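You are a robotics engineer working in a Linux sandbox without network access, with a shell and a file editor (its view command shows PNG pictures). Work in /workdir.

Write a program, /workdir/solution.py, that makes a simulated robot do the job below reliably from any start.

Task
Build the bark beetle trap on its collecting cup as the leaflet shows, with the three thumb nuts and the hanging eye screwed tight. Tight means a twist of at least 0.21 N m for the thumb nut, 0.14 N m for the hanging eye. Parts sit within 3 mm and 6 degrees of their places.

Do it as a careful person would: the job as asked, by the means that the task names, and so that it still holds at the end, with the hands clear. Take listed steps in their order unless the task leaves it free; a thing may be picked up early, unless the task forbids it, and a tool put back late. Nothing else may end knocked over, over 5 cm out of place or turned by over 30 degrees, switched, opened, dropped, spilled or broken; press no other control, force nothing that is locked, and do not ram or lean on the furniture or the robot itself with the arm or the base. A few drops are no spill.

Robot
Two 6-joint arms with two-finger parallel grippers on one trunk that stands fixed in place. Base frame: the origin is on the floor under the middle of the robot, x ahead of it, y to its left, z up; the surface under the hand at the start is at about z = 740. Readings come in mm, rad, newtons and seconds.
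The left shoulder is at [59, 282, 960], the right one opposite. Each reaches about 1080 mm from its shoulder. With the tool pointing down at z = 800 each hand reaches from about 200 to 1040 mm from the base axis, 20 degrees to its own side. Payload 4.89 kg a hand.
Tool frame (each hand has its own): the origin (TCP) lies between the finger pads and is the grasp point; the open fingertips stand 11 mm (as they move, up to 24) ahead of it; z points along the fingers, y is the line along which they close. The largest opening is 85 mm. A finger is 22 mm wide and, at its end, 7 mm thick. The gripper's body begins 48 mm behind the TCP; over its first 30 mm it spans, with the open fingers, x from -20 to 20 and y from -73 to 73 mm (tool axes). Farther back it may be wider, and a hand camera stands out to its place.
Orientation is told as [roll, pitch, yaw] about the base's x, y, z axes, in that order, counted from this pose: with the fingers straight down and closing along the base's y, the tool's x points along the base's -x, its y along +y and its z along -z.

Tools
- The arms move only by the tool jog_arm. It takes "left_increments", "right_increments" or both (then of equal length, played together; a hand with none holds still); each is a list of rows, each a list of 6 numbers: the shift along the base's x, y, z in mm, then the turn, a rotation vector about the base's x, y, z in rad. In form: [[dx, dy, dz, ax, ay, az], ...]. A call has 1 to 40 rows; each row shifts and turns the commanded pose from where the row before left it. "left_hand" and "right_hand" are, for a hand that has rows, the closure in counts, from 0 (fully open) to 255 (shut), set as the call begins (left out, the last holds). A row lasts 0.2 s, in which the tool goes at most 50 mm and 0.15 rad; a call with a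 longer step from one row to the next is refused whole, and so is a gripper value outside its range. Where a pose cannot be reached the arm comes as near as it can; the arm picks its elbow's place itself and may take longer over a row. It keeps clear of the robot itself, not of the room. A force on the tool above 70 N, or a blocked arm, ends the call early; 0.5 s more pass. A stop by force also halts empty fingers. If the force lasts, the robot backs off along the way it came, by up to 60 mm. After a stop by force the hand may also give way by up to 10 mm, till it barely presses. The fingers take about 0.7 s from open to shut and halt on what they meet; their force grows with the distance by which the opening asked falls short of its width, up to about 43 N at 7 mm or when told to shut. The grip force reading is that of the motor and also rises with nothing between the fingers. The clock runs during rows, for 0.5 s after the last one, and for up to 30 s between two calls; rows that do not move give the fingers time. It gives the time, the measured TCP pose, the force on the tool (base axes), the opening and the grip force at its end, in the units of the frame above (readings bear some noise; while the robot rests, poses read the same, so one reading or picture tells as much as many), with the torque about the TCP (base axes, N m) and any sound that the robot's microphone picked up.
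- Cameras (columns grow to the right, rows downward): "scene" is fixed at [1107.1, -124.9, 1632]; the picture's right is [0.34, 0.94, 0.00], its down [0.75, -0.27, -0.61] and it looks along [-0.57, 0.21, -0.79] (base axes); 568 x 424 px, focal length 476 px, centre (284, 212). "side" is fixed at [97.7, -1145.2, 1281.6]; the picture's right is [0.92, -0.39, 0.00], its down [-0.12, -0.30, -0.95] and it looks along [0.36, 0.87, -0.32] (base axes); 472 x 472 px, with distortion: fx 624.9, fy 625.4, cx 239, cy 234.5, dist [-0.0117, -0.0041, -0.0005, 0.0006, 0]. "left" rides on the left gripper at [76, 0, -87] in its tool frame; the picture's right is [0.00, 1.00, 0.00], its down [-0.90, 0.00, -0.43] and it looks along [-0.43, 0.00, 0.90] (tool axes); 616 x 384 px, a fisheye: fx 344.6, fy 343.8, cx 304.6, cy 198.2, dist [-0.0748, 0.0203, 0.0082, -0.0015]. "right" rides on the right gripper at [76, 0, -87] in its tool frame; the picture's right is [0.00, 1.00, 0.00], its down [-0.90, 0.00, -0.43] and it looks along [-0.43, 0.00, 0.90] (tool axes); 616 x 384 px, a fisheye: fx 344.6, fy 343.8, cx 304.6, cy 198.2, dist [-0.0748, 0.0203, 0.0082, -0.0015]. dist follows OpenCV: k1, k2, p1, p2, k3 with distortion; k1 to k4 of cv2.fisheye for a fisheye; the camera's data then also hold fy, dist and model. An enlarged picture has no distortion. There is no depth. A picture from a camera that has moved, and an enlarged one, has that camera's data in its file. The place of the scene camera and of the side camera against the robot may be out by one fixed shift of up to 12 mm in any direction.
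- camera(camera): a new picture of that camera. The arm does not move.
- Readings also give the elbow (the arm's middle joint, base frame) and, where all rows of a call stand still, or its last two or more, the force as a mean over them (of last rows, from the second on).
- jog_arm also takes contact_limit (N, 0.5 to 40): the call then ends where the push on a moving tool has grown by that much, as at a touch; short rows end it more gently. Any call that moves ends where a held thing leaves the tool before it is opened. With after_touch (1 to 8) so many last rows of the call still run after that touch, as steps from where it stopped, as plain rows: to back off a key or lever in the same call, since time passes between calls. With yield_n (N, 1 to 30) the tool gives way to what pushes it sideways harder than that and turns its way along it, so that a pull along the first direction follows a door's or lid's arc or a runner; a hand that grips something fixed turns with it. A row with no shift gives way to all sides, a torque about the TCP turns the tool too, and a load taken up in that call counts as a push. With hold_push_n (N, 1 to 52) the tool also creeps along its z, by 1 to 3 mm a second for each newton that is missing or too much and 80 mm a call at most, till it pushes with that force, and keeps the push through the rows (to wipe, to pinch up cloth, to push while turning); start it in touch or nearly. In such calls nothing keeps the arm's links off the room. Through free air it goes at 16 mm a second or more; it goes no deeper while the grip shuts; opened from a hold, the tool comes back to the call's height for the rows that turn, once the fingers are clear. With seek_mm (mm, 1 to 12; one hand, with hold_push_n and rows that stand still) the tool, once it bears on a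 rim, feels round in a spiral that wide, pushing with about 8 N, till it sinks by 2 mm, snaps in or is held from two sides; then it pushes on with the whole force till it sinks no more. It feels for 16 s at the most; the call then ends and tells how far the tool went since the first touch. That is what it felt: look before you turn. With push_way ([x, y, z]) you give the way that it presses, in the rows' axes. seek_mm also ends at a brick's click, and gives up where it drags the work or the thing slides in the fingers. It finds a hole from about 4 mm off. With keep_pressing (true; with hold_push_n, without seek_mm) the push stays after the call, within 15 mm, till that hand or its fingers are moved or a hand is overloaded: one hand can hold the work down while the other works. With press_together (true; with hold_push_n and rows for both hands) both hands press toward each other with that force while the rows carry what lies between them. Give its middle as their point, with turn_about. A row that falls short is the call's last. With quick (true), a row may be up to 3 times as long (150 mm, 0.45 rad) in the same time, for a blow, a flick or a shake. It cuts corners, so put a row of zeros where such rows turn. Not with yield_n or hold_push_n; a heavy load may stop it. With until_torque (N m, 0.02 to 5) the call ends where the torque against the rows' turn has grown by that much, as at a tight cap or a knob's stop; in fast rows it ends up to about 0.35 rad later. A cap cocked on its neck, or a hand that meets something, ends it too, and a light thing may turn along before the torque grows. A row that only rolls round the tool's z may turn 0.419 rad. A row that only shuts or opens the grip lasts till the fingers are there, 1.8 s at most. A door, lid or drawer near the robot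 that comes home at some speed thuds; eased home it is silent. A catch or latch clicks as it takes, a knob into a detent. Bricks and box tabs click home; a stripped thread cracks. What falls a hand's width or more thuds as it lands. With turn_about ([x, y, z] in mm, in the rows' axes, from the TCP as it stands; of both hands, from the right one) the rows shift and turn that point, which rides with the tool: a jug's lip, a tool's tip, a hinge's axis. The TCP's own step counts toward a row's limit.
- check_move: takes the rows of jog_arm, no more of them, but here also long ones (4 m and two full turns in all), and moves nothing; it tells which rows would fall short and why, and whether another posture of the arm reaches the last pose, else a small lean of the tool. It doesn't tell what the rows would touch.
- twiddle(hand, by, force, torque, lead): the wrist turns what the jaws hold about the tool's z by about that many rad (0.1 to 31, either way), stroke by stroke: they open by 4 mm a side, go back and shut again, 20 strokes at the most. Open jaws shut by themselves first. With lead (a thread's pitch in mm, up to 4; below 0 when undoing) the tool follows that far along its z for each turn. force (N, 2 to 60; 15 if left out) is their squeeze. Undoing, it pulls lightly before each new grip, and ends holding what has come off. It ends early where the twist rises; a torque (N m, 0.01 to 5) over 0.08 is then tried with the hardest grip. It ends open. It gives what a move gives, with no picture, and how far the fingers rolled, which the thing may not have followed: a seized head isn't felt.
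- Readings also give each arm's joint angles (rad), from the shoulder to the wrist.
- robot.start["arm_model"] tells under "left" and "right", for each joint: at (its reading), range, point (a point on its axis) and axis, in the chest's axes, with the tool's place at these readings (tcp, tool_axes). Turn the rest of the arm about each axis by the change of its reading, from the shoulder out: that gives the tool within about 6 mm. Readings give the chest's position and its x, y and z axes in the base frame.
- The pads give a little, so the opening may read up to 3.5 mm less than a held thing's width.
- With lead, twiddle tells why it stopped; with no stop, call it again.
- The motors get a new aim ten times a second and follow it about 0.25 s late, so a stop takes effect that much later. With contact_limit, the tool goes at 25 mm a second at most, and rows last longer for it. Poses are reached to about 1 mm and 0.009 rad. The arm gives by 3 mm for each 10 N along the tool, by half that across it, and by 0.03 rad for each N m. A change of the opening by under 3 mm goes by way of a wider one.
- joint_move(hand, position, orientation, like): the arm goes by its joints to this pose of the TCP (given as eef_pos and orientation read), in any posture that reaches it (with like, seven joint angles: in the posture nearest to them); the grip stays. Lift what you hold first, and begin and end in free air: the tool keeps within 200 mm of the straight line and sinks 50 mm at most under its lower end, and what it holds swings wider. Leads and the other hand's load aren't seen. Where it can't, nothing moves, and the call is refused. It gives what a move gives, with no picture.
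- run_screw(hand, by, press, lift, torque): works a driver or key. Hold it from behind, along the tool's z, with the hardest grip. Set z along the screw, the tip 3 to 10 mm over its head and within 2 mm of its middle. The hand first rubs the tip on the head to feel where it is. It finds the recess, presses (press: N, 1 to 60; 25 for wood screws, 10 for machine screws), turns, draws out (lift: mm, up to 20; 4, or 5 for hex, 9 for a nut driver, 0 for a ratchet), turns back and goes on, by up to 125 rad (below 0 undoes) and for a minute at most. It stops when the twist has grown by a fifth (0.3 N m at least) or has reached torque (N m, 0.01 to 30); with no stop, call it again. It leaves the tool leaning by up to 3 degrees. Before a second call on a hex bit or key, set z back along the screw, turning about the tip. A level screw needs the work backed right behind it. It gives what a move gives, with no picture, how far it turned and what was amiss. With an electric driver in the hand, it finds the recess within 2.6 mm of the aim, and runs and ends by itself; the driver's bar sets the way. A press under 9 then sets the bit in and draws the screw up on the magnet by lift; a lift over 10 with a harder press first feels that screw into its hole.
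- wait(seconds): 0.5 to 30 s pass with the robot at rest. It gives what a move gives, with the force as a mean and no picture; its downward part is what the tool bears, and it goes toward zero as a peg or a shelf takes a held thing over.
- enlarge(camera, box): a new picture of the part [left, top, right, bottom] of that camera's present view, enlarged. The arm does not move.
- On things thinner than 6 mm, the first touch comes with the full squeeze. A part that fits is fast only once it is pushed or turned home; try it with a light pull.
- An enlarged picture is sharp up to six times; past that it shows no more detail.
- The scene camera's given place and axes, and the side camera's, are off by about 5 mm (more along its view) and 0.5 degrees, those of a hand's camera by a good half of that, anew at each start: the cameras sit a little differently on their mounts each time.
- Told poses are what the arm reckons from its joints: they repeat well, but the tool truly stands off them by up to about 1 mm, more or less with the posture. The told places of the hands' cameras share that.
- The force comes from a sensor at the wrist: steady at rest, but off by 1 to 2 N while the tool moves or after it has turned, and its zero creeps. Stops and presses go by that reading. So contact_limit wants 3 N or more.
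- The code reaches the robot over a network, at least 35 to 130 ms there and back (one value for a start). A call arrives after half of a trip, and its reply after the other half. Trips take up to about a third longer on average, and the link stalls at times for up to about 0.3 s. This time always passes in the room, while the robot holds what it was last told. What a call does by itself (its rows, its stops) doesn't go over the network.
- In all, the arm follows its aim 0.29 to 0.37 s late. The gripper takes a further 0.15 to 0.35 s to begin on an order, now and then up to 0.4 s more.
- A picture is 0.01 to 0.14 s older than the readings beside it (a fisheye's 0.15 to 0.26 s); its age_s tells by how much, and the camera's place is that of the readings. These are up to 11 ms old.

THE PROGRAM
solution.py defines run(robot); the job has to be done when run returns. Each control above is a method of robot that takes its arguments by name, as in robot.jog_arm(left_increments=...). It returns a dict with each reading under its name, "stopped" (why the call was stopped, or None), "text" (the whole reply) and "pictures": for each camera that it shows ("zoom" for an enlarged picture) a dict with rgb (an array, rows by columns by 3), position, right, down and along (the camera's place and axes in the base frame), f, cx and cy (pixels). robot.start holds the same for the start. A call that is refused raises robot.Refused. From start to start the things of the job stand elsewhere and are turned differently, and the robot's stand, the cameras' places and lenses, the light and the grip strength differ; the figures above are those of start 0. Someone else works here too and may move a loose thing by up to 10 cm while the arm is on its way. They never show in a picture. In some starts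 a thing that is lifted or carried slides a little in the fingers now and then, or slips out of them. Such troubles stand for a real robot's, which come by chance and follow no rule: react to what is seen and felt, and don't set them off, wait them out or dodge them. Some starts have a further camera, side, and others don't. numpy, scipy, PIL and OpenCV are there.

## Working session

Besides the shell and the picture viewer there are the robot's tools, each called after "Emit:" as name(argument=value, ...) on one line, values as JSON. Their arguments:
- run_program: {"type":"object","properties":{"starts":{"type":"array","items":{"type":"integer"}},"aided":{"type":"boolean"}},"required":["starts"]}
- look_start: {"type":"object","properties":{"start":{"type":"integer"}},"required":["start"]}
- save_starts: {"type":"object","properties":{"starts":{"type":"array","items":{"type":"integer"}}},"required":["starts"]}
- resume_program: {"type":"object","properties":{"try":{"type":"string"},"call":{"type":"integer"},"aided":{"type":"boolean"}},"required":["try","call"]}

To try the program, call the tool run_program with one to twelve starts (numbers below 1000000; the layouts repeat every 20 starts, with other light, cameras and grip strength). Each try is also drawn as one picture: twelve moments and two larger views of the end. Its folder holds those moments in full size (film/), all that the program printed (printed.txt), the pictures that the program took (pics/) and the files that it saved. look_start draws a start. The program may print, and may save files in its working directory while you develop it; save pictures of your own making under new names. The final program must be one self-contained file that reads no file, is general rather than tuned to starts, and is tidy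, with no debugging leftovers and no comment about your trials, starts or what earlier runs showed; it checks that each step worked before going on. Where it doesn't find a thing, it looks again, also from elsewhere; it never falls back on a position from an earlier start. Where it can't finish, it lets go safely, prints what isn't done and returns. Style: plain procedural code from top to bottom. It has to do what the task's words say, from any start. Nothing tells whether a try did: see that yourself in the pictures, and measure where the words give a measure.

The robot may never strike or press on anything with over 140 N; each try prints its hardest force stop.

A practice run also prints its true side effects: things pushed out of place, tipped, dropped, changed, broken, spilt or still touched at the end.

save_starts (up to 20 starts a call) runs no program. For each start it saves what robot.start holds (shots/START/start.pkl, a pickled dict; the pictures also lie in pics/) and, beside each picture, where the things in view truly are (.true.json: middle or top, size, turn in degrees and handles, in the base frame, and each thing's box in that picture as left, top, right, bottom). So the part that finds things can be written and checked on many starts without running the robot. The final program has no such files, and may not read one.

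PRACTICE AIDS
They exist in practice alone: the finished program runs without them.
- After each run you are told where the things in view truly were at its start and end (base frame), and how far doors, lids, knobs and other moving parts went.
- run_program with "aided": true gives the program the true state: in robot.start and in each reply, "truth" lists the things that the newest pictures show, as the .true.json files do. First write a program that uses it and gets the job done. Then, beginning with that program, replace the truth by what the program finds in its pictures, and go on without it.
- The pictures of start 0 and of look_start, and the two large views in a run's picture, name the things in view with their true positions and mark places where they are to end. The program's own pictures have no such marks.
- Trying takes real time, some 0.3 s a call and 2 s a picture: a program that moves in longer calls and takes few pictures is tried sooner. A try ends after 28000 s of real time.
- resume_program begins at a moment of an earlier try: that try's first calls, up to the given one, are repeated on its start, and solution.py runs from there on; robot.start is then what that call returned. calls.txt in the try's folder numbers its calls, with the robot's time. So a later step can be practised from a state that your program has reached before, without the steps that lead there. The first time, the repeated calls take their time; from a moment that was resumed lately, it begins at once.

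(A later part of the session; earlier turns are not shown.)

```bash
cd /workdir && cat src/f_plan.py
```

```text
# ---------------------------------------------------------------- choosing grips

# The width between the pads, and the height of the fingertips over the part's underside.
GRIP = {"sieve": (14.0, 8.0), "funnel": (4.0, 44.5), "short": (16.0, 24.0), "long": (16.0, 32.0),
        "holder": (29.3, 8.0), "vial": (20.0, 24.0), "roof": (25.6, 18.0), "nut": (28.0, 7.5),
        "eye": (9.0, 18.0), "cup": (5.5, 46.0)}
# Parts that are held off their axis: how far from it, and at which angles from a rod.
OFF_AXIS = {"funnel": (53.6, np.radians(range(40, 81, 4))), "cup": (52.0, np.radians(range(50, 71, 2)))}
# How far over its seat a part may be let go, where the hand has no room to follow it down.
SLIDE = {"short": 80, "sieve": 40, "funnel": 80}
FINGER_ROOM = 12.0
# Angles between the hand and a part's axis: for one that stands, one that gets a quarter turn and one that stays lying.
UPRIGHT_TILTS = (0.0, 0.15, -0.15, 0.3, -0.3, 0.45, -0.45, 0.6, -0.6)
RIGHTING_TILTS = (0.8, -0.8, 1.0, -1.0, 0.65, -0.65)
CROSS_TILTS = (1.57, -1.57, 1.35, -1.35, 1.8, -1.8, 1.1, -1.1, 2.05, -2.05)


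def width_in(kind, grip):
    """How wide a part is between the pads in this grip."""
    if abs(grip[2, 1]) > 0.8:
        return HEIGHT[kind]
    if kind == "eye" and (grip @ up(22))[2, 3] < 10:
        return 22.0
    return 2 * RADIUS[kind] if kind == "eye" and abs(grip[0, 1]) > 0.8 else GRIP[kind][0]


def grips(part, tilt):
    """The distinct poses of the tool in the part's frame, leaning by tilt about the line between the pads."""
    kind, height = part.kind, GRIP[part.kind][1]
    if kind in OFF_AXIS:
        radius, angles = OFF_AXIS[kind]
        spots = [yawed(angle) @ pose((radius, 0, 0), (0, 0, side * np.pi / 2)) for angle in angles for side in (-1, 1)]
    elif kind in ("holder", "roof"):
        spots = spins(np.eye(4), THIRD / 8, THIRD)
    else:
        spots = [np.eye(4)] + [yawed(np.pi / 2)] * (kind == "eye" and lies(part))
    height += abs(tilt) * (-6 if kind in ("short", "long") else 3 if lies(part) else 5)
    tips = [spot @ pose((0, 0, height), (0, tilt, 0)) for spot in spots]
    if stance(part.frame) == UPTURNED:
        tips = [end_for_end(kind, np.eye(4)) @ pose((0, 0, 6), (0, tilt, 0)) @ pose((-7 * tilt, 0, 0))]
    if kind in SMALL and tilt in CROSS_TILTS:
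        by_the_ends = pose((0, 0, HEIGHT[kind] / 2), (np.pi / 2, 0, 0)) @ pose(turn=(0, tilt, 0))
        tips += [spot @ by_the_ends @ pose((aside, 0, 0)) for spot in spots for aside in (0, -5, 5)]
    if kind == "eye" and tilt in CROSS_TILTS:
        tips += [spot @ pose((0, 0, 3), (0, tilt, 0)) for spot in spots]  # By its foot.
    depth = max(0.0, 6.5 - 11 * abs(np.cos(tilt)))
    return [tip @ DOWN @ up(depth - fingertip(width_in(kind, tip))) for tip in tips]


def near_obstacles(frame, ignored=None):
    points = obstacles(ignored)
    if ignored is job.cup:
        points = np.vstack([points, apply(frame, SKINS["cup"][SKINS["cup"][:, 2] > HEIGHT["cup"]])])
    return points[np.linalg.norm(points[:, :2] - frame[:2, 3], axis=1) < 200 + 1.5 * (points[:, 2] - TABLE)]


def pose_cost(hand, tool, opening, points):
    """How awkward the pose is, for want of room and by the wrist's roll; infinite if it is impossible."""
    if tool[2, 2] > -0.5 or not reachable(hand, tool):
        return np.inf
    gap = clearance(hand, tool, opening, points)
    return np.inf if gap < 1.5 else 6 / min(gap, 15) + 0.05 * arm_posture(hand, tool).roll ** 2


def drawn_back(tool, distance):
    """The tool's pose, drawn up by the distance in the plane of its pads."""
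    return pose(distance * unit((0, 0, 1) - tool[2, 1] * tool[:3, 1])) @ tool


def run_up(part):
    """How far before their grip the fingertips are still clear of the part."""
    return 32.0 if lies(part) else SKINS[part.kind][:, 2].max() - GRIP[part.kind][1] + 8


def hover_pose(part, tool):
    """Where the open hand looks at the part from, before it goes on to this pose."""
    return at_height(drawn_back(tool, 45), max(TABLE + 110, tool[2, 3] + max(45, 1.2 * run_up(part))))


def best_pickup(hand, part, grip, points):
    """The cheapest pose of the tool that gives this grip on a resting part: its cost, itself and the part's pose."""
    width = width_in(part.kind, grip)
    frames = spins(part.frame, np.pi if lies(part) else SYMMETRY.get(part.kind, np.pi / 18))
    if part.kind in ("short", "long") and lies(part):
        frames += [end_for_end(part.kind, frame) for frame in frames]
    ways = [(frame, grip, 0.0) for frame in frames]
    if part.kind == "eye" and stands(part):
        # A hand that leans sideways tips the eye with it as it shuts.
        ways += [(frame @ pose((0, 0, 29), (lean, 0, 0)) @ up(-29), grip, 3.0) for frame in frames for lean in (-0.2, 0.2)]
    if part.kind == "nut" and abs(grip[2, 2]) > 0.9:
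        # Beside a tray's rim, the pads may have to stand a little off the nut's middle.
        ways += [(frame, grip @ pose((aside, 0, 0)), 0.7) for frame in frames for aside in (-4, 4)]
    options = []
    for frame, held, cost in ways:
        tips = apply(frame @ held, [(x, y * (width / 2 + 13), fingertip(width)) for x in (-11, 11) for y in (-1, 1)])
        lift = max(0.0, floor_at(middle_of(part)) + 1.5 - tips[:, 2].min())
        tool = up(lift) @ frame @ held
        turn = np.linalg.norm(step_between(job.aim[hand], tool)[3:]) * (apart(job.aim[hand], tool) < 30)
        repeats = sum((tool[:3, 1] @ other[:3, 1]) ** 2 * (tool[:3, 2] @ other[:3, 2]) ** 4
                      for other in job.balked if apart(tool, other) < 25)
        cost += pose_cost(hand, tool, width + FINGER_ROOM, points) + 0.5 * turn + 0.3 * lift + 2 * repeats
        if lift < 6:
            options.append((cost, tool, frame))
    best = (np.inf, tool, frame)
    for cost, tool, frame in sorted(options, key=lambda option: option[0]):
        if cost < best[0] and not between_pads(tool, width + FINGER_ROOM, points):
            cost += max(0.0, pose_cost(hand, hover_pose(part, tool), 85, points) - 0.85)
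            best = min(best, (cost, tool, frame), key=lambda option: option[0])
    return best


def best_delivery(hand, part, target, grip, points):
    """The cheapest of the part's equal poses at the target, with its cost and the height that it is let go at."""
    kind, best = part.kind, (np.inf, target, 0.0)
    opening = width_in(kind, grip) + FINGER_ROOM
    step = np.pi if stance(target) == LYING else THIRD if SYMMETRY.get(kind) == THIRD else np.pi / 12
    for height in range(0, SLIDE.get(kind, 1) if apart(target, job.cup.frame) < 80 else 1, 4):
        if 0.02 * height + 0.4 < best[0]:
            for frame in spins(target, step):
                cost = pose_cost(hand, up(height) @ frame @ grip, opening, points) + 0.02 * height
                best = min(best, (cost, frame, height), key=lambda option: option[0])
    return best


def plan_transfer(part, target, tilts=UPRIGHT_TILTS):
    """The best hand and grip to take the part from where it is to the target; the cost is infinite if there is none."""
    here, there = near_obstacles(part.frame, part), near_obstacles(target, part)
    best = SimpleNamespace(cost=np.inf)
    if stance(part.frame) != stance(target):
        tilts = RIGHTING_TILTS
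    elif lies(part):
        tilts = CROSS_TILTS
    for rank, tilt in enumerate(tilts):
        for hand in HANDS:
            for grip in grips(part, tilt):
                cost = 0.6 * ((rank + 1) // 2) + 0.4 * (SIDE[hand] * (part.frame - job.cup.frame)[1, 3] < 0)
                cost += best_pickup(hand, part, grip, here)[0]
                if cost + 0.4 < best.cost:
                    cost += best_delivery(hand, part, target, grip, there)[0]
                    if cost < best.cost:
                        best = SimpleNamespace(cost=cost, part=part, hand=hand, grip=grip)
        if rank % 2 == 0 and best.cost < 3.5 + 0.3 * rank:
            break
    return best


def free_places(kind, onward):
    """Bare spots for a part to stand on, clear of the trap and of the other parts, the best first."""
    bulk = max(0.0, RADIUS[kind] - 18)
    spots = map_points(8 * np.argwhere(depth_in(job.bare)[::8, ::8] > bulk), TABLE)[:, :2]
    spots = spots[[not taken(xy) for xy in spots]]
    others = np.vstack([apply(other.frame, SKINS[other.kind]) for other in job.parts])
    room = KDTree(np.vstack([others, job.fixtures[job.fixtures[:, 2] > TABLE + 20]])[:, :2]).query(spots)[0] - bulk
    from_trap = KDTree([job.cup.frame[:2, 3], onward[:2, 3]]).query(spots)[0] - bulk
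    costs = 200 / np.clip(np.minimum(room, job.inland[map_cells(spots)]), 1, 70) + from_trap / 300 + spots[:, 0] / 300
    costs += 20 / np.minimum(5 + depth_in(job.bare)[map_cells(spots)] - bulk, 20)
    places = []
    for index in np.argsort(costs):
        place = pose((*spots[index], floor_at(spots[index])))
        if room[index] > 30 and from_trap[index] > 160 and all(apart(place, other) > 40 for other in places):
            places.append(place)
    return places[:15]


def handy_cup_place():
    """The nearest place from which the hands can work upright over the rods, and the small parts in the way to it."""
    seats = [(0.0, 0.0)] + ROD_XY
    needs = {hand: np.zeros(4) for hand in HANDS}
    others = [part for part in job.parts if part is not job.cup]
    for part in others:
        hand = nearer_hand((part.frame - job.cup.frame)[:3, 3] - (0, 60, 0))
        needs[hand] += (0, 20, 20, 20) if part.kind in ("short", "long", "nut") else (60, 0, 0, 0)
    start, radii = apply(job.cup.frame, at_rods(0.0, places=seats)), np.array([52, 15, 15, 15])
    room = depth_in(job.table & ~job.trays)
    best = (np.inf, job.cup.frame, [])
    for shift in sorted(((x, y, 0) for x in range(-180, 1, 10) for y in range(-100, 101, 10)), key=np.linalg.norm):
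        cost = 35 * any(shift) + np.linalg.norm(shift)
        cost += sum(need * (not reachable(hand, tool_pose(seat + shift + (8, 0, 0))))
                    for hand in HANDS for need, seat in zip(needs[hand], start))
        if cost < best[0]:
            path = start + np.linspace(0, 1, 12)[:, None, None] * shift
            margins = (room[map_cells(path)].T - radii).min(1)
            in_the_way = []
            for part in others:
                gaps = np.linalg.norm((path - middle_of(part))[..., :2], axis=2) - radii - RADIUS[part.kind]
                if gaps.min() < min(10, gaps[0].min() - 1) or gaps[-1].min() < min(25, gaps[0].min() - 1):
                    in_the_way.append(part)
            cost += sum(np.inf if part.kind in LARGE else 50 for part in in_the_way)
            if cost < best[0] and margins.min() > min(6, margins[0] - 1.5):
                best = (cost, pose(shift) @ job.cup.frame, in_the_way)
    return best[1:]
```

```bash
cd /workdir && cat src/g_handle.py
```

```text
# ---------------------------------------------------------------- measuring the hands, the trap and the parts

# How a fallen eye or nut may lie, flat, propped or on edge: the height of its middle, its lean and its roll.
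FALLEN = {"eye": ((7.5, 1.78, 0), (11, 1.57, 0), (11, 1.57, -0.55), (11, 1.57, 0.55), (16, 1.33, np.pi / 2)),
          "nut": ((8, 0, 0), (13, 0.65, 0), (13.5, np.pi / 2, np.pi / 2), (13, 2.5, 0), (8, np.pi, 0))}
# The agreement with a picture that it takes to tell their stances apart.
CONVINCING = {("eye", UPRIGHT): 0.65, ("nut", UPRIGHT): 0.78, ("nut", LYING): 0.63, ("nut", UPTURNED): 0.58}


def set_cup(frame):
    job.cup.frame = frame
    for part in job.fitted:
        part.frame = frame @ part.seat


def forget(part):
    job.parts = [other for other in job.parts if other is not part]
    if part.score > 0.5 or part.kind not in job.last_seen:
        job.last_seen[part.kind] = middle_of(part)


def search_trap(top):
    """Looks round the trap's last place for its topmost funnel or its roof."""
    views, last = views_round(job.last_seen["cup"]), job.cup.frame
    level = PLATE if top.kind == "roof" else HEIGHT[top.kind]
    shifts = likely_spots(top_view(views, top.frame[2, 3] + level), top.kind, False, level) - last[:2, 3]
    guesses = [guess for shift in shifts[np.linalg.norm(shifts, axis=1) < 150][:2]
               for guess in spins(pose((*shift, 0)) @ last @ yawed(-THIRD / 2), 0.03, THIRD)]
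    if guesses:
        set_cup(max((search(view, trap_shape(), guesses, 5.0) for view in views[::2]), key=lambda option: option[0])[1])
        job.parts.append(job.cup)


def find_cup():
    if not covers():
        look_for(["cup"])
    elif missing(["cup"]):
        search_trap(covers()[-1])
    if missing(["cup"]):
        raise Setback("the cup is nowhere to be seen")
    set_cup(job.cup.frame)


def over_cup(hand):
    return within_reach(hand, tool_pose((*job.cup.frame[:2, 3], TRAVEL_Z)))


def first_guesses(view, part, fallen, reach):
    """Poses to fit a part from. A fallen eye or nut needs several: it looks much alike however it lies."""
    kind, xy = part.kind, middle_of(part)[:2]
    if fallen and kind in FALLEN:
        guesses = [heading @ pose((0, 0, z), (0, lean, 0)) @ yawed(np.pi / 2 + roll) @ up(-HEIGHT[kind] / 2)
                   for z, lean, roll in FALLEN[kind] for heading in spins(pose((*xy, floor_at(xy))), np.pi / 27)]
        found = [search(view, SHAPES[kind], guesses[first:first + 9], reach) for first in range(0, len(guesses), 9)]
        return [part.frame] + [frame for _, frame in sorted(found, key=lambda option: -option[0])[:12]]
    if fallen and kind in LARGE and not stands(part):
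        return [search(view, SHAPES[kind], [part.frame], reach, 2.0)[1]]
    return [rough_pose(view, kind, fallen, xy, reach)]


def fit_resting(view, kind, guess, fallen):
    """Fits a resting part; gives its pose and by how much it agrees better with the picture than it has to."""
    freedom = (1.5, 1.5, 2, 0.02, 0.02, 0.03 if kind in LARGE else 0.2 if kind == "nut" else 0.1)
    if fallen and kind not in ROLLING:
        freedom = (3, 3, 4, 0.08, 0.08, 0.2 if kind == "nut" else 0.08)
    pivot = pose(apply(guess, (0, 0, GRIP[kind][1] * fallen)))
    frame, agreeing = fit(view, close_shape(kind, guess), guess, freedom, pivot=pivot)
    return frame, agreeing - CONVINCING.get((kind, stance(guess)), 0.45 if kind in LARGE else 0.55)


def locate(hand, part, reach):
    """Measures a resting part from where the hand is; gives the view and the part's pose."""
    view, fits = look(hand, apply(part.frame, SKINS[part.kind]), reach + 10 * (not stands(part))), []
    for fallen in (not stands(part), stands(part)):
        if all(margin < 0 for _, margin in fits):
            fits += [fit_resting(view, part.kind, guess, fallen) for guess in first_guesses(view, part, fallen, reach)]
    frame, margin = max(fits, key=lambda option: option[1] - 0.15 * min(abs(option[0][2, 0]), 0.5))
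    if margin < -min(0.06 * times_in_vain(part), 0.1 if part.kind in LARGE else 0.2):
        forget(part)
        job.not_there.append(part)
        raise Setback(f"the {NAME[part.kind]} is not where it was")
    part.score = 1.0
    return view, frame


def calibrate(hand):
    """Rolls the wrist over the cup, to find how the camera sits on the hand and how the torque sensor drifts."""
    find_cup()
    above = over_cup(hand)
    rolls, torques, matches = np.linspace(-2.85, 2.85, 9), [], []
    for index, roll in enumerate(rolls):
        travel(hand, above @ yawed(roll - arm_posture(hand, above).roll), opening=85)
        torques.append(job.reading[hand + "_moment"][2])
        if index % 3 == 1:
            view, seen = locate(hand, job.cup, 10)
            frame = max(spins(seen, THIRD), key=lambda option: option[:3, 0] @ job.cup.frame[:3, 0])
            matches.append(match_edges(view, SHAPES["cup"], frame, 0.5))
    told = job.mount[hand]

    def errors(values, span):
        job.mount[hand] = stepped(told, values[:6] * (4, 4, 4, 0.01, 0.01, 1e-4))
        job.cup.frame = stepped(at_height(frame, TABLE), values[6:] * (9, 9, 0.1, 0.02, 0.02, 0.1))
        return np.r_[2 * weighed(matches, job.cup.frame, span), values]

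    values = np.zeros(12)
    for span in (8.0, 2.0, 0.5):
        values = least_squares(errors, values, args=(span,), method="lm").x
    errors(values, span)
    if min(agreement([match], job.cup.frame) for match in matches) < 0.3:
        job.mount[hand] = told
        raise Setback("the pictures of the cup do not agree")
    job.drift[hand] = np.polyfit(rolls, torques, 3)


def holds(part):
    return max(1.0, part.width - 5.0) < job.reading[part.hand + "_opening"] < part.width + 4.0


def measure_hold(part):
    """Measures how the part sits in the fingers; tells whether it was seen there."""
    tool = tool_now(part.hand)
    guess = tool @ part.hold
    view = look(part.hand, apply(guess, SKINS[part.kind]), 14)
    spin = {"funnel": 0.08, "nut": 0.2, "holder": 0.05}.get(part.kind, 0.03)
    freedoms, margin = ((1, 0.5, 2, 0.02, 0.03, spin), (3, 0.5, 4, 0.04, 0.12, 2 * spin)), 0.06
    if part.kind == "eye":
        # The fingers hide most of the eye, and keep it square.
        freedoms, margin = ((1, 0.2, 1, 0.005, 0.01, 0.01), (3, 0.2, 4, 0.005, 0.1, 0.01)), 0.12
    pivot = tool @ up(fingertip(view.opening) - 6)
    (frame, agreeing), slid = (fit(view, close_shape(part.kind, guess), guess, freedom, pivot=pivot)
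                               for freedom in freedoms)
    if slid[1] > agreeing + margin:
        frame, agreeing = slid
    seen = agreeing > 0.35
    if part.kind == "eye":
        # The fingers' edges can pass for its ring, but not for its foot.
        foot = match_edges(view, shape(drums=SHAPES["eye"].drums), frame, 0.35, [(SHAPES["eye"], frame)])
        seen = agreement([foot], frame) > 0.7
    if seen:
        part.hold = inverse(tool) @ frame
    return seen and holds(part)


def measure_trap(hand, seat=np.eye(4)):
    """Measures the trap, and finely the rod ends or the stud over the seat; tells whether it was seen at its place."""
    screens = [(SHAPES[job.held.kind], tool_now(hand) @ job.held.hold)] if job.held else []
    view = look(hand, apply(job.cup.frame, SKINS["cup"]), 10)
    upright = at_height(levelled(job.cup.frame), TABLE - 0.7)
    (frame, agreeing), pushed = (fit(view, trap_shape(), upright, (shift, shift, 0.3, 0.002, 0.002, turn), screens)
                                 for shift, turn in ((2, 0.02), (8, 0.12)))
    if pushed[1] > agreeing + 0.02:
        frame, agreeing = pushed
    if agreeing < 0.33:
        return False
    on_stud, on_one_rod = seat[2, 3] > ROD_TOP, np.hypot(*seat[:2, 3]) > 1
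    places = [seat[:2, 3]] if on_stud or on_one_rod else ROD_XY
    top = seat[2, 3] - THREAD["eye"] + STUD_TOP - BOSS_TOP if on_stud else ROD_TOP
    if len(places) == 1:
        view = look(hand, apply(frame, at_rods(top - 10, places=places)), 20)
    screens += [(SHAPES[part.kind], frame @ part.seat) for part in job.fitted[-7:]]
    set_cup(fit(view, rods_shape(top - 60, places, top), frame, (0.5, 0.5, 0.1, 1e-4, 1e-4, 0.003), screens, near=True)[0])
    return True


def find_trap(hand):
    """Measures the trap from above, and looks for it if it is not at its place."""
    for _ in range(2):
        find_cup()
        travel(hand, over_cup(hand), opening=85)
        if measure_trap(hand):
            return
        forget(job.cup)
    raise Setback("the trap is not where it was")


def seated_part(hand, kind, seat):
    """Looks whether such a part rests in the seat, and gives it if so."""
    frame = job.cup.frame @ seat
    view = look(hand, apply(frame, SKINS[kind]), 10)
    if kind == "eye":
        frame = search(view, SHAPES[kind], spins(frame, 0.1, np.pi), 6.0)[1]
    freedom = (1.5, 1.5, 3, 0.02, 0.02, 0.2) if kind in THREAD else (1, 1, 2, 0.02, 0.02, 0.01)
    seen, agreeing = fit(view, close_shape(kind, frame), frame, freedom, [(rods_shape(SLEEVE_TOP), job.cup.frame)])
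    # Deep in the cup, the sieve's height shows only roughly.
    at_its_height = -4.5 - THREAD.get(kind, 0.0) < (seen - frame)[2, 3] < (10.0 if kind == "sieve" else 4.5)
    if agreeing > (0.6 if kind == "eye" else 0.5) and at_its_height and lean_of(seen) < 0.1:
        return SimpleNamespace(kind=kind, hand=hand, seat=seat, frame=seen)
    return None


# ---------------------------------------------------------------- picking and placing

# Where a part is aimed, along and across the camera's view, one try after the other.
AIMS = ((0, 0), (0, 0), (1.3, 0), (-1.3, 0), (0, 1.3), (0, -1.3), (2.6, 0), (-2.6, 0))


def aim_for(hand, tool):
    """The commanded pose that should bring the readings to this pose."""
    return stepped(tool, np.clip(step_between(tool_now(hand), job.aim[hand]), -1.5, 1.5) * (1, 1, 1, 0, 0, 0))


def lift_inland(part):
    """Lifts a part from beside the table's edge at a slant, so that it is carried well over the table."""
    hand, points = part.hand, obstacles()
    start = up(70) @ job.aim[hand]
    ends = [pose((x, y, 50)) @ start for x in range(-60, 61, 30) for y in range(-60, 61, 30)]
    for end in sorted(ends, key=lambda end: 0.3 * apart(start, end) - min(job.inland[map_cells(end[:3, 3])], 100)):
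        if apart(start, end) == 0:
            return
        if reachable(hand, end) and min(clearance(hand, tool, part.width + 30, points) for tool in (start, end)) > 20:
            move(hand, start, 35.0)
            return move(hand, end)


def grasp(plan):
    """Looks at the part from close by, lowers the fingers round it and shuts them."""
    hand, part = plan.hand, plan.part
    width, expected = width_in(part.kind, plan.grip), SimpleNamespace(**vars(part))
    planned = best_pickup(hand, part, plan.grip, near_obstacles(part.frame, part))
    travel(hand, hover_pose(part, planned[1]), opening=85)
    part.frame = locate(hand, part, 14)[1]
    cost, tool, frame = best_pickup(hand, part, plan.grip, near_obstacles(part.frame, part))
    if cost == np.inf and expected.score == 1 and np.linalg.norm(middle_of(part) - middle_of(expected)) < 4:
        cost, tool, frame = planned  # Two close looks differ by that much.
    if cost == np.inf or stance(part.frame) != stance(expected.frame):
        raise Setback(f"the {NAME[part.kind]} needs another grip")
    go = travel if np.linalg.norm(step_between(job.aim[hand], tool)[3:]) > 0.25 else move
    before = drawn_back(tool, run_up(part))
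    go(hand, at_height(before, job.aim[hand][2, 3]), opening=width + FINGER_ROOM)
    move(hand, aim_for(hand, before))
    if not feel_towards(hand, aim_for(hand, tool), 5.0, 4.0):
        touched = tool_now(hand)
        move(hand, drawn_back(touched, 1.5))
        if touched[2, 3] > tool[2, 3] + 2:
            raise Setback(f"the hand met something beside the {NAME[part.kind]}")
    part.hand, part.width, part.frame, part.hold = hand, width, frame, inverse(tool_now(hand)) @ frame
    part.hold[1, 3] = inverse(plan.grip)[1, 3]
    twist = twist_felt(hand)
    set_fingers(hand, 0)
    if not holds(part) or abs(twist_felt(hand) - twist) > 0.25:
        set_fingers(hand, width + FINGER_ROOM)
        raise Setback(f"the fingers did not shut on the {NAME[part.kind]} alone")
    forget(part)
    job.held = part
    if part.kind in SMALL:
        lift_inland(part)


def release():
    part, job.held = job.held, None
    job.last_seen[part.kind] = (tool_now(part.hand) @ part.hold)[:3, 3]
    set_fingers(part.hand, part.width + FINGER_ROOM)
    rise(part.hand)


def delivery_of_held(target):
    return best_delivery(job.held.hand, job.held, target, inverse(job.held.hold), near_obstacles(target))


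def set_down(place):
    """Stands the held part on a free place."""
    part, hand = job.held, job.held.hand
    place = delivery_of_held(place)[1]
    if stance(place) == UPRIGHT:
        spot = np.zeros(MAP_SIZE, bool)
        spot[map_cells(place[:3, 3])] = True
        job.bare &= ~grown(spot, 20)
    travel(hand, up(60) @ place @ inverse(part.hold))
    measure_hold(part)
    if feel_towards(hand, up(6) @ place @ inverse(part.hold), 4.0):
        feel_towards(hand, up(-4) @ place @ inverse(part.hold), 3.0, 1.5)
    still_held = holds(part)
    release()
    if still_held:
        part.frame = place
        job.parts.append(part)


def inspect(part):
    """Measures a part from as close above as a hand can come."""
    points = obstacles(part)
    options = [(pose_cost(hand, tool, 85, points) + z / 100, hand, tool) for hand in HANDS for z in (TABLE + 130, TRAVEL_Z)
               for tool in spins(tool_pose((*middle_of(part)[:2], z)), np.pi / 6)]
    cost, hand, tool = min(options, key=lambda option: option[0])
    if cost < np.inf:
        travel(hand, tool, opening=85)
        part.frame = locate(hand, part, 14)[1]


def shift_aside(part, onward):
    """Stands a part on a bare spot from which an upright hand can take it on to the onward pose.
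    One that cannot be stood up from where it lies is laid where and as it can."""
    if not stands(part):
        inspect(part)
    kind, posture = part.kind, stance(part.frame)
    places = free_places(kind, onward)
    if posture != UPRIGHT and job.bare[map_cells(middle_of(part))]:
        places.insert(0, at_height(pose(middle_of(part)), floor_at(middle_of(part))))
    stages = [(place, onward) for place in places if posture != UPTURNED]
    if posture != UPRIGHT:
        stages += [(lying, place) for place in places[:6]
                   for lying in resting_poses(kind, True, place[:2, 3], place[2, 3], np.pi / 4)]
    if posture == UPTURNED:
        stages += [(end_for_end(kind, place), lying) for lying, place in stages]
    best = (np.inf, None, None)
    for rank, (place, following) in enumerate(stages):
        cost = 1.5 * stance(place) + 0.03 * rank
        if cost + 3 < best[0]:
            plan = plan_transfer(part, place)
            if cost + plan.cost < best[0]:
                cost += plan.cost + plan_transfer(SimpleNamespace(kind=kind, frame=place), following, [0.0]).cost
                best = min(best, (cost, plan, place), key=lambda option: option[0])
    if best[0] == np.inf:
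        forget(part)
        job.not_there += [part] * bool(part.score < 1)
        raise Setback(f"neither hand can take the {NAME[kind]} from where it is")
    grasp(best[1])
    set_down(best[2])


def bring_cup_near():
    """Slides the cup by its wall to where the hands can work on it, if it stands too far away."""
    place, in_the_way = handy_cup_place()
    if apart(place, job.cup.frame) < 5:
        return
    for part in in_the_way:
        shift_aside(part, place @ up(ROD_TOP + 20))
    plan = plan_transfer(job.cup, place, [0.0])
    if plan.cost == np.inf:
        return
    grasp(plan)
    job.parts.append(job.cup)
    start = job.aim[plan.hand]
    for shift in ((0, 0), (place - job.cup.frame)[:2, 3]):
        feel_towards(plan.hand, pose((*shift, 1.5)) @ start, 15.0)
    set_cup(pose((*(job.aim[plan.hand] - start)[:2, 3], 0)) @ job.cup.frame)
    release()
    find_trap(plan.hand)


def lead_in(part, seat, mouth):
    """Lines the held part up over its seat and feels it past the mouth; gives its seat as it is turned and aimed."""
    hand, kind = part.hand, part.kind
    clear = max(mouth, ROD_TOP) + 4
    back = {"funnel": 50, "nut": 16, "eye": 16, "short": 10, "long": 10}.get(kind, 0)
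    holes = at_rods(0.0) if SYMMETRY.get(kind) == THIRD else [(0, 0, 0)]

    def tool_for(aim, z):
        return job.cup.frame @ at_height(aim, z) @ inverse(part.hold)

    for along, across in AIMS:
        ahead = unit(tool_for(seat, clear)[:3, 0] * (1, 1, 0))
        viewpoint = within_reach(hand, pose(-back * ahead) @ tool_for(seat, clear + 10))
        (move if apart(job.aim[hand], viewpoint) < back + 5 else travel)(hand, viewpoint)
        if not measure_hold(part):
            raise Setback(f"the {NAME[kind]} is not in the fingers as it was")
        if kind != "roof" and not measure_trap(hand, seat):
            raise Setback("the trap is not where it was")
        aim = pose(job.cup.frame[:3, :3].T @ (along * ahead + across * np.cross((0, 0, 1), ahead))) @ seat
        move(hand, aim_for(hand, tool_for(aim, clear + 6 * (mouth < ROD_TOP))), 25)
        if mouth >= ROD_TOP or feel_towards(hand, aim_for(hand, tool_for(aim, mouth + 4)), 5.0):
            feel_towards(hand, aim_for(hand, tool_for(aim, mouth - (13 if kind in THREAD else 9))), 4.0, 2.0)
        if len(holes) > 1:
            measure_hold(part)
        depth = mouth - apply(inverse(job.cup.frame) @ tool_now(hand) @ part.hold, holes)[:, 2].max()
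        if depth > (2.5 if kind == "eye" else 4.0):
            return aim
        print(f"The {NAME[kind]} did not go on; lining it up again.")
        move(hand, at_height(job.aim[hand], viewpoint[2, 3]), 15)
    raise Setback(f"the {NAME[kind]} does not go on")


def put(seat):
    """Brings the held part to its seat and gives it; a nut or the eye is only started on its thread."""
    part, hand, kind = job.held, job.held.hand, job.held.kind
    cost, frame, height = delivery_of_held(job.cup.frame @ seat)
    if cost == np.inf:
        raise Setback(f"the {NAME[kind]} cannot be brought to its seat with this grip")
    seat = inverse(job.cup.frame) @ frame
    mouths = {"sieve": HEIGHT["cup"], "vial": seat[2, 3] + 18, "funnel": ROD_TOP - LUG_BOTTOM, "eye": seat[2, 3] + 7}
    aim = lead_in(part, seat, mouths.get(kind, ROD_TOP))
    if kind in THREAD:
        angle = min(1.5, 2.85 - wrist_roll(hand))
        rows = rows_to(hand, job.aim[hand] @ part.hold @ yawed(-angle) @ inverse(part.hold), 5.0)
        play(hand, rows, until_torque=0.12 + drift_ahead(hand, angle).max())
    else:
        feel_towards(hand, aim_for(hand, job.cup.frame @ up(height + 1.5) @ aim @ inverse(part.hold)), 5.0)
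    release()
    part = seated_part(hand, kind, seat)
    if not part:
        raise Setback(f"the {NAME[kind]} is not seen in its seat")
    return part


def fetch(kind, seat):
    """Fetches a part of this kind and puts it in the seat, unless one is there already; gives the part."""
    if missing([kind]):
        hand = nearer_hand((job.cup.frame @ seat)[:3, 3])
        find_trap(hand)
        part = seated_part(hand, kind, seat)
        if part:
            return part
    if kind == "sieve":
        look_for(COUNT)
        bring_cup_near()
    if kind == "roof":
        for part in job.parts:
            if part.kind in THREAD and apart(part.frame, job.cup.frame) < 150:
                shift_aside(part, job.cup.frame @ up(ROD_TOP + 20))
    for _ in range(3):
        look_for([kind])
        target = job.cup.frame @ seat
        parts = sorted((part for part in job.parts if part.kind == kind),
                       key=lambda part: apart(part.frame, job.cup.frame) + 1000 * stance(part.frame))
        if not parts:
            raise Setback(f"no {NAME[kind]} is to be seen")
        best = SimpleNamespace(cost=np.inf)
        for part in parts:
            if best.cost > 4 and (kind not in THREAD or stance(part.frame) == UPRIGHT):
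                plan = plan_transfer(part, target, [0.0] if kind in THREAD else UPRIGHT_TILTS)
                best = min(best, plan, key=lambda option: option.cost)
        if best.cost < np.inf:
            if kind == "roof":
                find_trap(best.hand)  # Once in the hand, the roof hides the trap.
            grasp(best)
            return put(seat)
        shift_aside(parts[0], target)
    raise Setback(f"no {NAME[kind]} can be brought to its seat")
```

```bash
cd /workdir && cat src/h_screw.py; cat w/drop3.py; cat w/full.py
```

```text
# ---------------------------------------------------------------- screwing

# The turn after which the fingers fit the part again, and the opening with which they pass round it.
PERIOD = {"nut": np.pi / 6, "eye": np.pi}
PASSING = {"nut": 42.0, "eye": 52.0}
# How far the hand bears down as it turns. On the eye this keeps the trap from spinning on the table.
BEARING = {"nut": 0.7, "eye": 1.8}
FAST_ROLL = 0.41


def roll(hand, angle, step, opening=None, sink=0.0, **options):
    """Sets the fingers, sinks and rolls the wrist; tells whether it got to the end."""
    count = int(abs(angle) / step) + 1
    rows = [REST] * (opening is not None) + [[0, 0, -sink, 0, 0, 0]] * (sink > 0)
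    return play(hand, rows + [[0, 0, 0, *(job.aim[hand][:3, 2] * angle / count).tolist()]] * count, opening, **options)


def centre_on(part):
    """Measures the nut or the eye between the open fingers and centres the upright hand on it."""
    hand = part.hand
    part.frame[:3, :3] = levelled(job.aim[hand] @ DOWN)[:3, :3]
    view = look(hand, apply(part.frame, SKINS[part.kind]), 14)
    for shift in (1.5, 6.0):
        freedom = (shift, shift, 2, 0.01, 0.01, 0.2)
        frame, agreeing = fit(view, close_shape(part.kind, part.frame), part.frame, freedom)
        if agreeing > 0.5:
            part.frame[:3, 3] = frame[:3, 3]
            if not feel_towards(hand, aim_for(hand, part.frame @ grips(part, 0.0)[0])):
                raise Setback(f"the fingers met something beside the {NAME[part.kind]}")
            return
    raise Setback(f"the {NAME[part.kind]} is not seen on its thread")


def stroke(part, near_seat):
    """Turns the part as far as the wrist goes; tells whether it has become snug on the way.
    Near the seat it goes in pieces, so that the sensor's drift cannot hide the rising twist."""
    hand, kind = part.hand, part.kind
    angle, zero = 2.9 - wrist_roll(hand), twist_felt(hand)
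    pieces = 1 + near_seat * int(np.ptp(drift_ahead(hand, angle)) / 0.04)
    step = FAST_ROLL if kind == "nut" and not near_seat else 0.22
    for piece in range(pieces):
        grip = (None, 0.0) if piece else (GRIP[kind][0] - 3.5, BEARING[kind])
        limit = (0.1 if near_seat else 0.13) + drift_ahead(hand, angle / pieces).max()
        if not roll(hand, angle / pieces, step, *grip, until_torque=limit) or twist_felt(hand) > zero + 0.1:
            return True
    return False


def tighten(part):
    """Turns in small steps with the hardest grip; tells whether the twist has risen safely over the tight one."""
    hand, kind = part.hand, part.kind
    zero = twist_felt(hand)
    roll(hand, 0.02, 0.1, 0, BEARING[kind] * (1.5 if kind == "eye" else 0.5))
    twists = []
    while len(twists) < 4 or max(twists) > 0.06 and len(twists) < 20:
        roll(hand, 0.045, 0.1)
        twists.append(twist_felt(hand) - zero)
        if sum(twist > TIGHT[kind] + 0.025 for twist in twists) > (1 if max(twists[-2:]) > TIGHT[kind] + 0.075 else 4):
            print(f"The {NAME[kind]} is tight at {max(twists):.2f} N m.")
            return True
    return False


def screw_down(part, seat):
    """Runs a nut or the eye down its thread, stroke by stroke, and tightens it."""
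    kind, part.frame = part.kind, levelled(part.frame)
    ways = {hand: best_pickup(hand, part, grips(part, 0.0)[0], job.fixtures) for hand in HANDS}
    hand = part.hand = min(HANDS, key=lambda hand: min(ways[hand][0], 100) + 50 * (hand != part.hand))
    travel(hand, up(HEIGHT[kind] - GRIP[kind][1] + 4) @ ways[hand][1], opening=PASSING[kind])
    snug, heights = False, [np.inf] * 5
    for _ in range(36):
        roll(hand, -PERIOD[kind] * int((wrist_roll(hand) + 2.95) / PERIOD[kind]), FAST_ROLL, PASSING[kind])
        centre_on(part)
        heights.append((part.frame - job.cup.frame @ seat)[2, 3])
        near_seat = heights[-1] < 2.2
        if near_seat and (snug or heights[-1] > heights[-3] - 0.3):
            if tighten(part):
                part.seat = seat
                set_fingers(hand, PASSING[kind])
                return rise(hand)
            snug, heights = False, [np.inf] * 5
        elif heights[-1] > heights[-5] - 0.5:
            break
        else:
            snug = stroke(part, near_seat)
    raise Setback(f"the {NAME[kind]} does not run down its thread")


# ---------------------------------------------------------------- the whole job

def leaflet_steps():
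    """The parts in the leaflet's order, each with its seat in the cup's frame."""
    steps, level = [("sieve", up(7.5))], SLEEVE_TOP
    for kind in ("funnel", "short", "funnel", "short", "funnel", "holder", "long", "roof", "nut"):
        if kind in LARGE:
            steps.append((kind, up(level - LUG_BOTTOM * (kind == "funnel"))))
        else:
            steps += [(kind, pose((x, y, level))) for x, y in ROD_XY]
        if kind == "holder":
            steps.append(("vial", up(level + PLATE)))
        if kind == "nut":
            steps.append(("eye", up(level - PLATE + BOSS_TOP)))
        level += PLATE if kind in LARGE else HEIGHT[kind]
    return steps


def take_stock():
    """Maps the table, sets the hands' cameras right on the cup and finds the parts."""
    views = survey_views()
    map_table(views)
    recognise(views, ["cup"])
    for hand in HANDS:
        persist(calibrate, hand)
    map_table(views)
    recognise(views, COUNT)


def install(kind, seat):
    part = fetch(kind, up(THREAD.get(kind, 0.0)) @ seat)
    if kind in THREAD:
        screw_down(part, seat)
    job.fitted.append(part)
    print(f"Fitted: {NAME[kind]}.")


def free_hands():
    """Puts down what is still held, lets go of what is gripped and lifts both hands clear."""
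    part = job.held
    if part and part is not job.cup and job.reading[part.hand + "_opening"] > 1.0:
        places = [part.frame] * stands(part) + free_places(part.kind, job.cup.frame)
        set_down(next((place for place in places if delivery_of_held(place)[0] < np.inf), part.frame))
    elif part:
        release()
    for hand in HANDS:
        if job.reading[hand + "_grasp_force"] > 3:
            set_fingers(hand, job.reading[hand + "_opening"] + FINGER_ROOM)
        rise(hand)


def persist(action, *arguments):
    """Does the action; after a setback it frees the hands, looks at the trap afresh and begins again.
    It notes how an empty hand stood at a setback, so that it comes turned another way next time."""
    for attempt in range(8):
        try:
            if attempt:
                free_hands()
            if attempt and action is install:
                find_trap(nearer_hand(job.cup.frame[:3, 3]))
            return action(*arguments)
        except (Setback, job.robot.Refused) as setback:
            print(f"Setback: {setback}.")
            job.balked += [tool for tool in job.aim.values() if tool[2, 3] < TRAVEL_Z - 5 and not job.held]
    raise GiveUp()


def withdraw():
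    free_hands()
    for hand in HANDS:
        park(hand)


def run(robot):
    begin(robot)
    steps = leaflet_steps()
    try:
        persist(take_stock)
        for kind, seat in steps:
            persist(install, kind, seat)
        print("The trap is built.")
    except GiveUp:
        print("Not done: " + ", ".join(NAME[kind] for kind, _ in steps[len(job.fitted):]) + ".")
    try:
        persist(withdraw)
    except GiveUp:
        print("The hands could not be drawn back.")
_put,_run=put,run
DROPS={}
def put(seat):
    p=job.held; h=p.hand; i=len(job.fitted)
    if not DROPS.get(i): return _put(seat)
    DROPS[i]-=1; tilt=RNG.uniform(.5,.9)*(p.kind=='nut'); a=RNG.uniform(0,6.28); z=TABLE+RNG.uniform(130,220)
    rise(h); t=stepped(job.aim[h],np.r_[0,0,0,tilt*np.cos(a),tilt*np.sin(a),0])
    if job.inland[map_cells(t[:3,3])]<110:
        c=map_points(np.argwhere((job.inland>110)&job.trays)[::7],0)[:,:2]; t[:2,3]=c[np.linalg.norm(c-t[:2,3],axis=1).argmin()]
    t=within_reach(h,t)
    while z<TRAVEL_Z and clearance(h,at_height(t,z),60,obstacles())<40: z+=20
    travel(h,at_height(t,z)); release(); raise Setback(f'X {p.kind} z{z-TABLE:.0f}')
_p2=print
def print(*a,**k):
    if 'file' not in k and a[0].startswith('Setback'): a=(a[0].replace('the ','').replace('thumb ','').replace('hanging ',''),)
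    _p2(*a,**k)
def run(robot):
    global RNG
    RNG=np.random.default_rng(int(robot.start['pictures']['scene']['rgb'].sum()))
    DROPS.update({int(RNG.choice([2,4,7,11,12,14])):1,16:1,18:1,19:1}); _run(robot)
_begin,_install,_stock,_steps,_screw,_persist,_survey,_recognise=begin,install,take_stock,leaflet_steps,screw_down,persist,survey_views,recognise
_print=print; T0=time.time()
def print(*a,**k):
    if 'file' in k: return _print(*a,**k)
    with open('trace.txt','a') as f: _print(*a,*([] if a[0]==' ' else ['call',job.robot.n]),file=f)
    if a[0].startswith(('Setback','Not','The')): _print(job.robot.n,*[str(x)[:110] for x in a])
def begin(robot):
    restore(robot,CK) if CK else _begin(Spy(robot))
def take_stock():
    if not CK: _stock(); print('drift',job.drift)
def install(kind,seat):
    print('install',kind,'real',round(time.time()-T0)); _install(kind,seat)
NSTEP=[0]
def persist(action,*a):
    if action is install:
        NSTEP[0]+=1
        if NSTEP[0]<=len(job.fitted): return
        checkpoint(len(job.fitted))
    return _persist(action,*a)
def recognise(views,kinds,*a):
    keep(views,f'views{job.robot.n:03d}'); old=list(job.parts); checkpoint(f'r{job.robot.n:03d}'); _recognise(views,kinds,*a)
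    print('found',*[f'{p.kind}{f"~{lean_of(p.frame):.2f}"*(not stands(p))}({middle_of(p)[0]:.0f},{middle_of(p)[1]:.0f}){p.score:.2f}' for p in job.parts if not any(p is o for o in old)])
```

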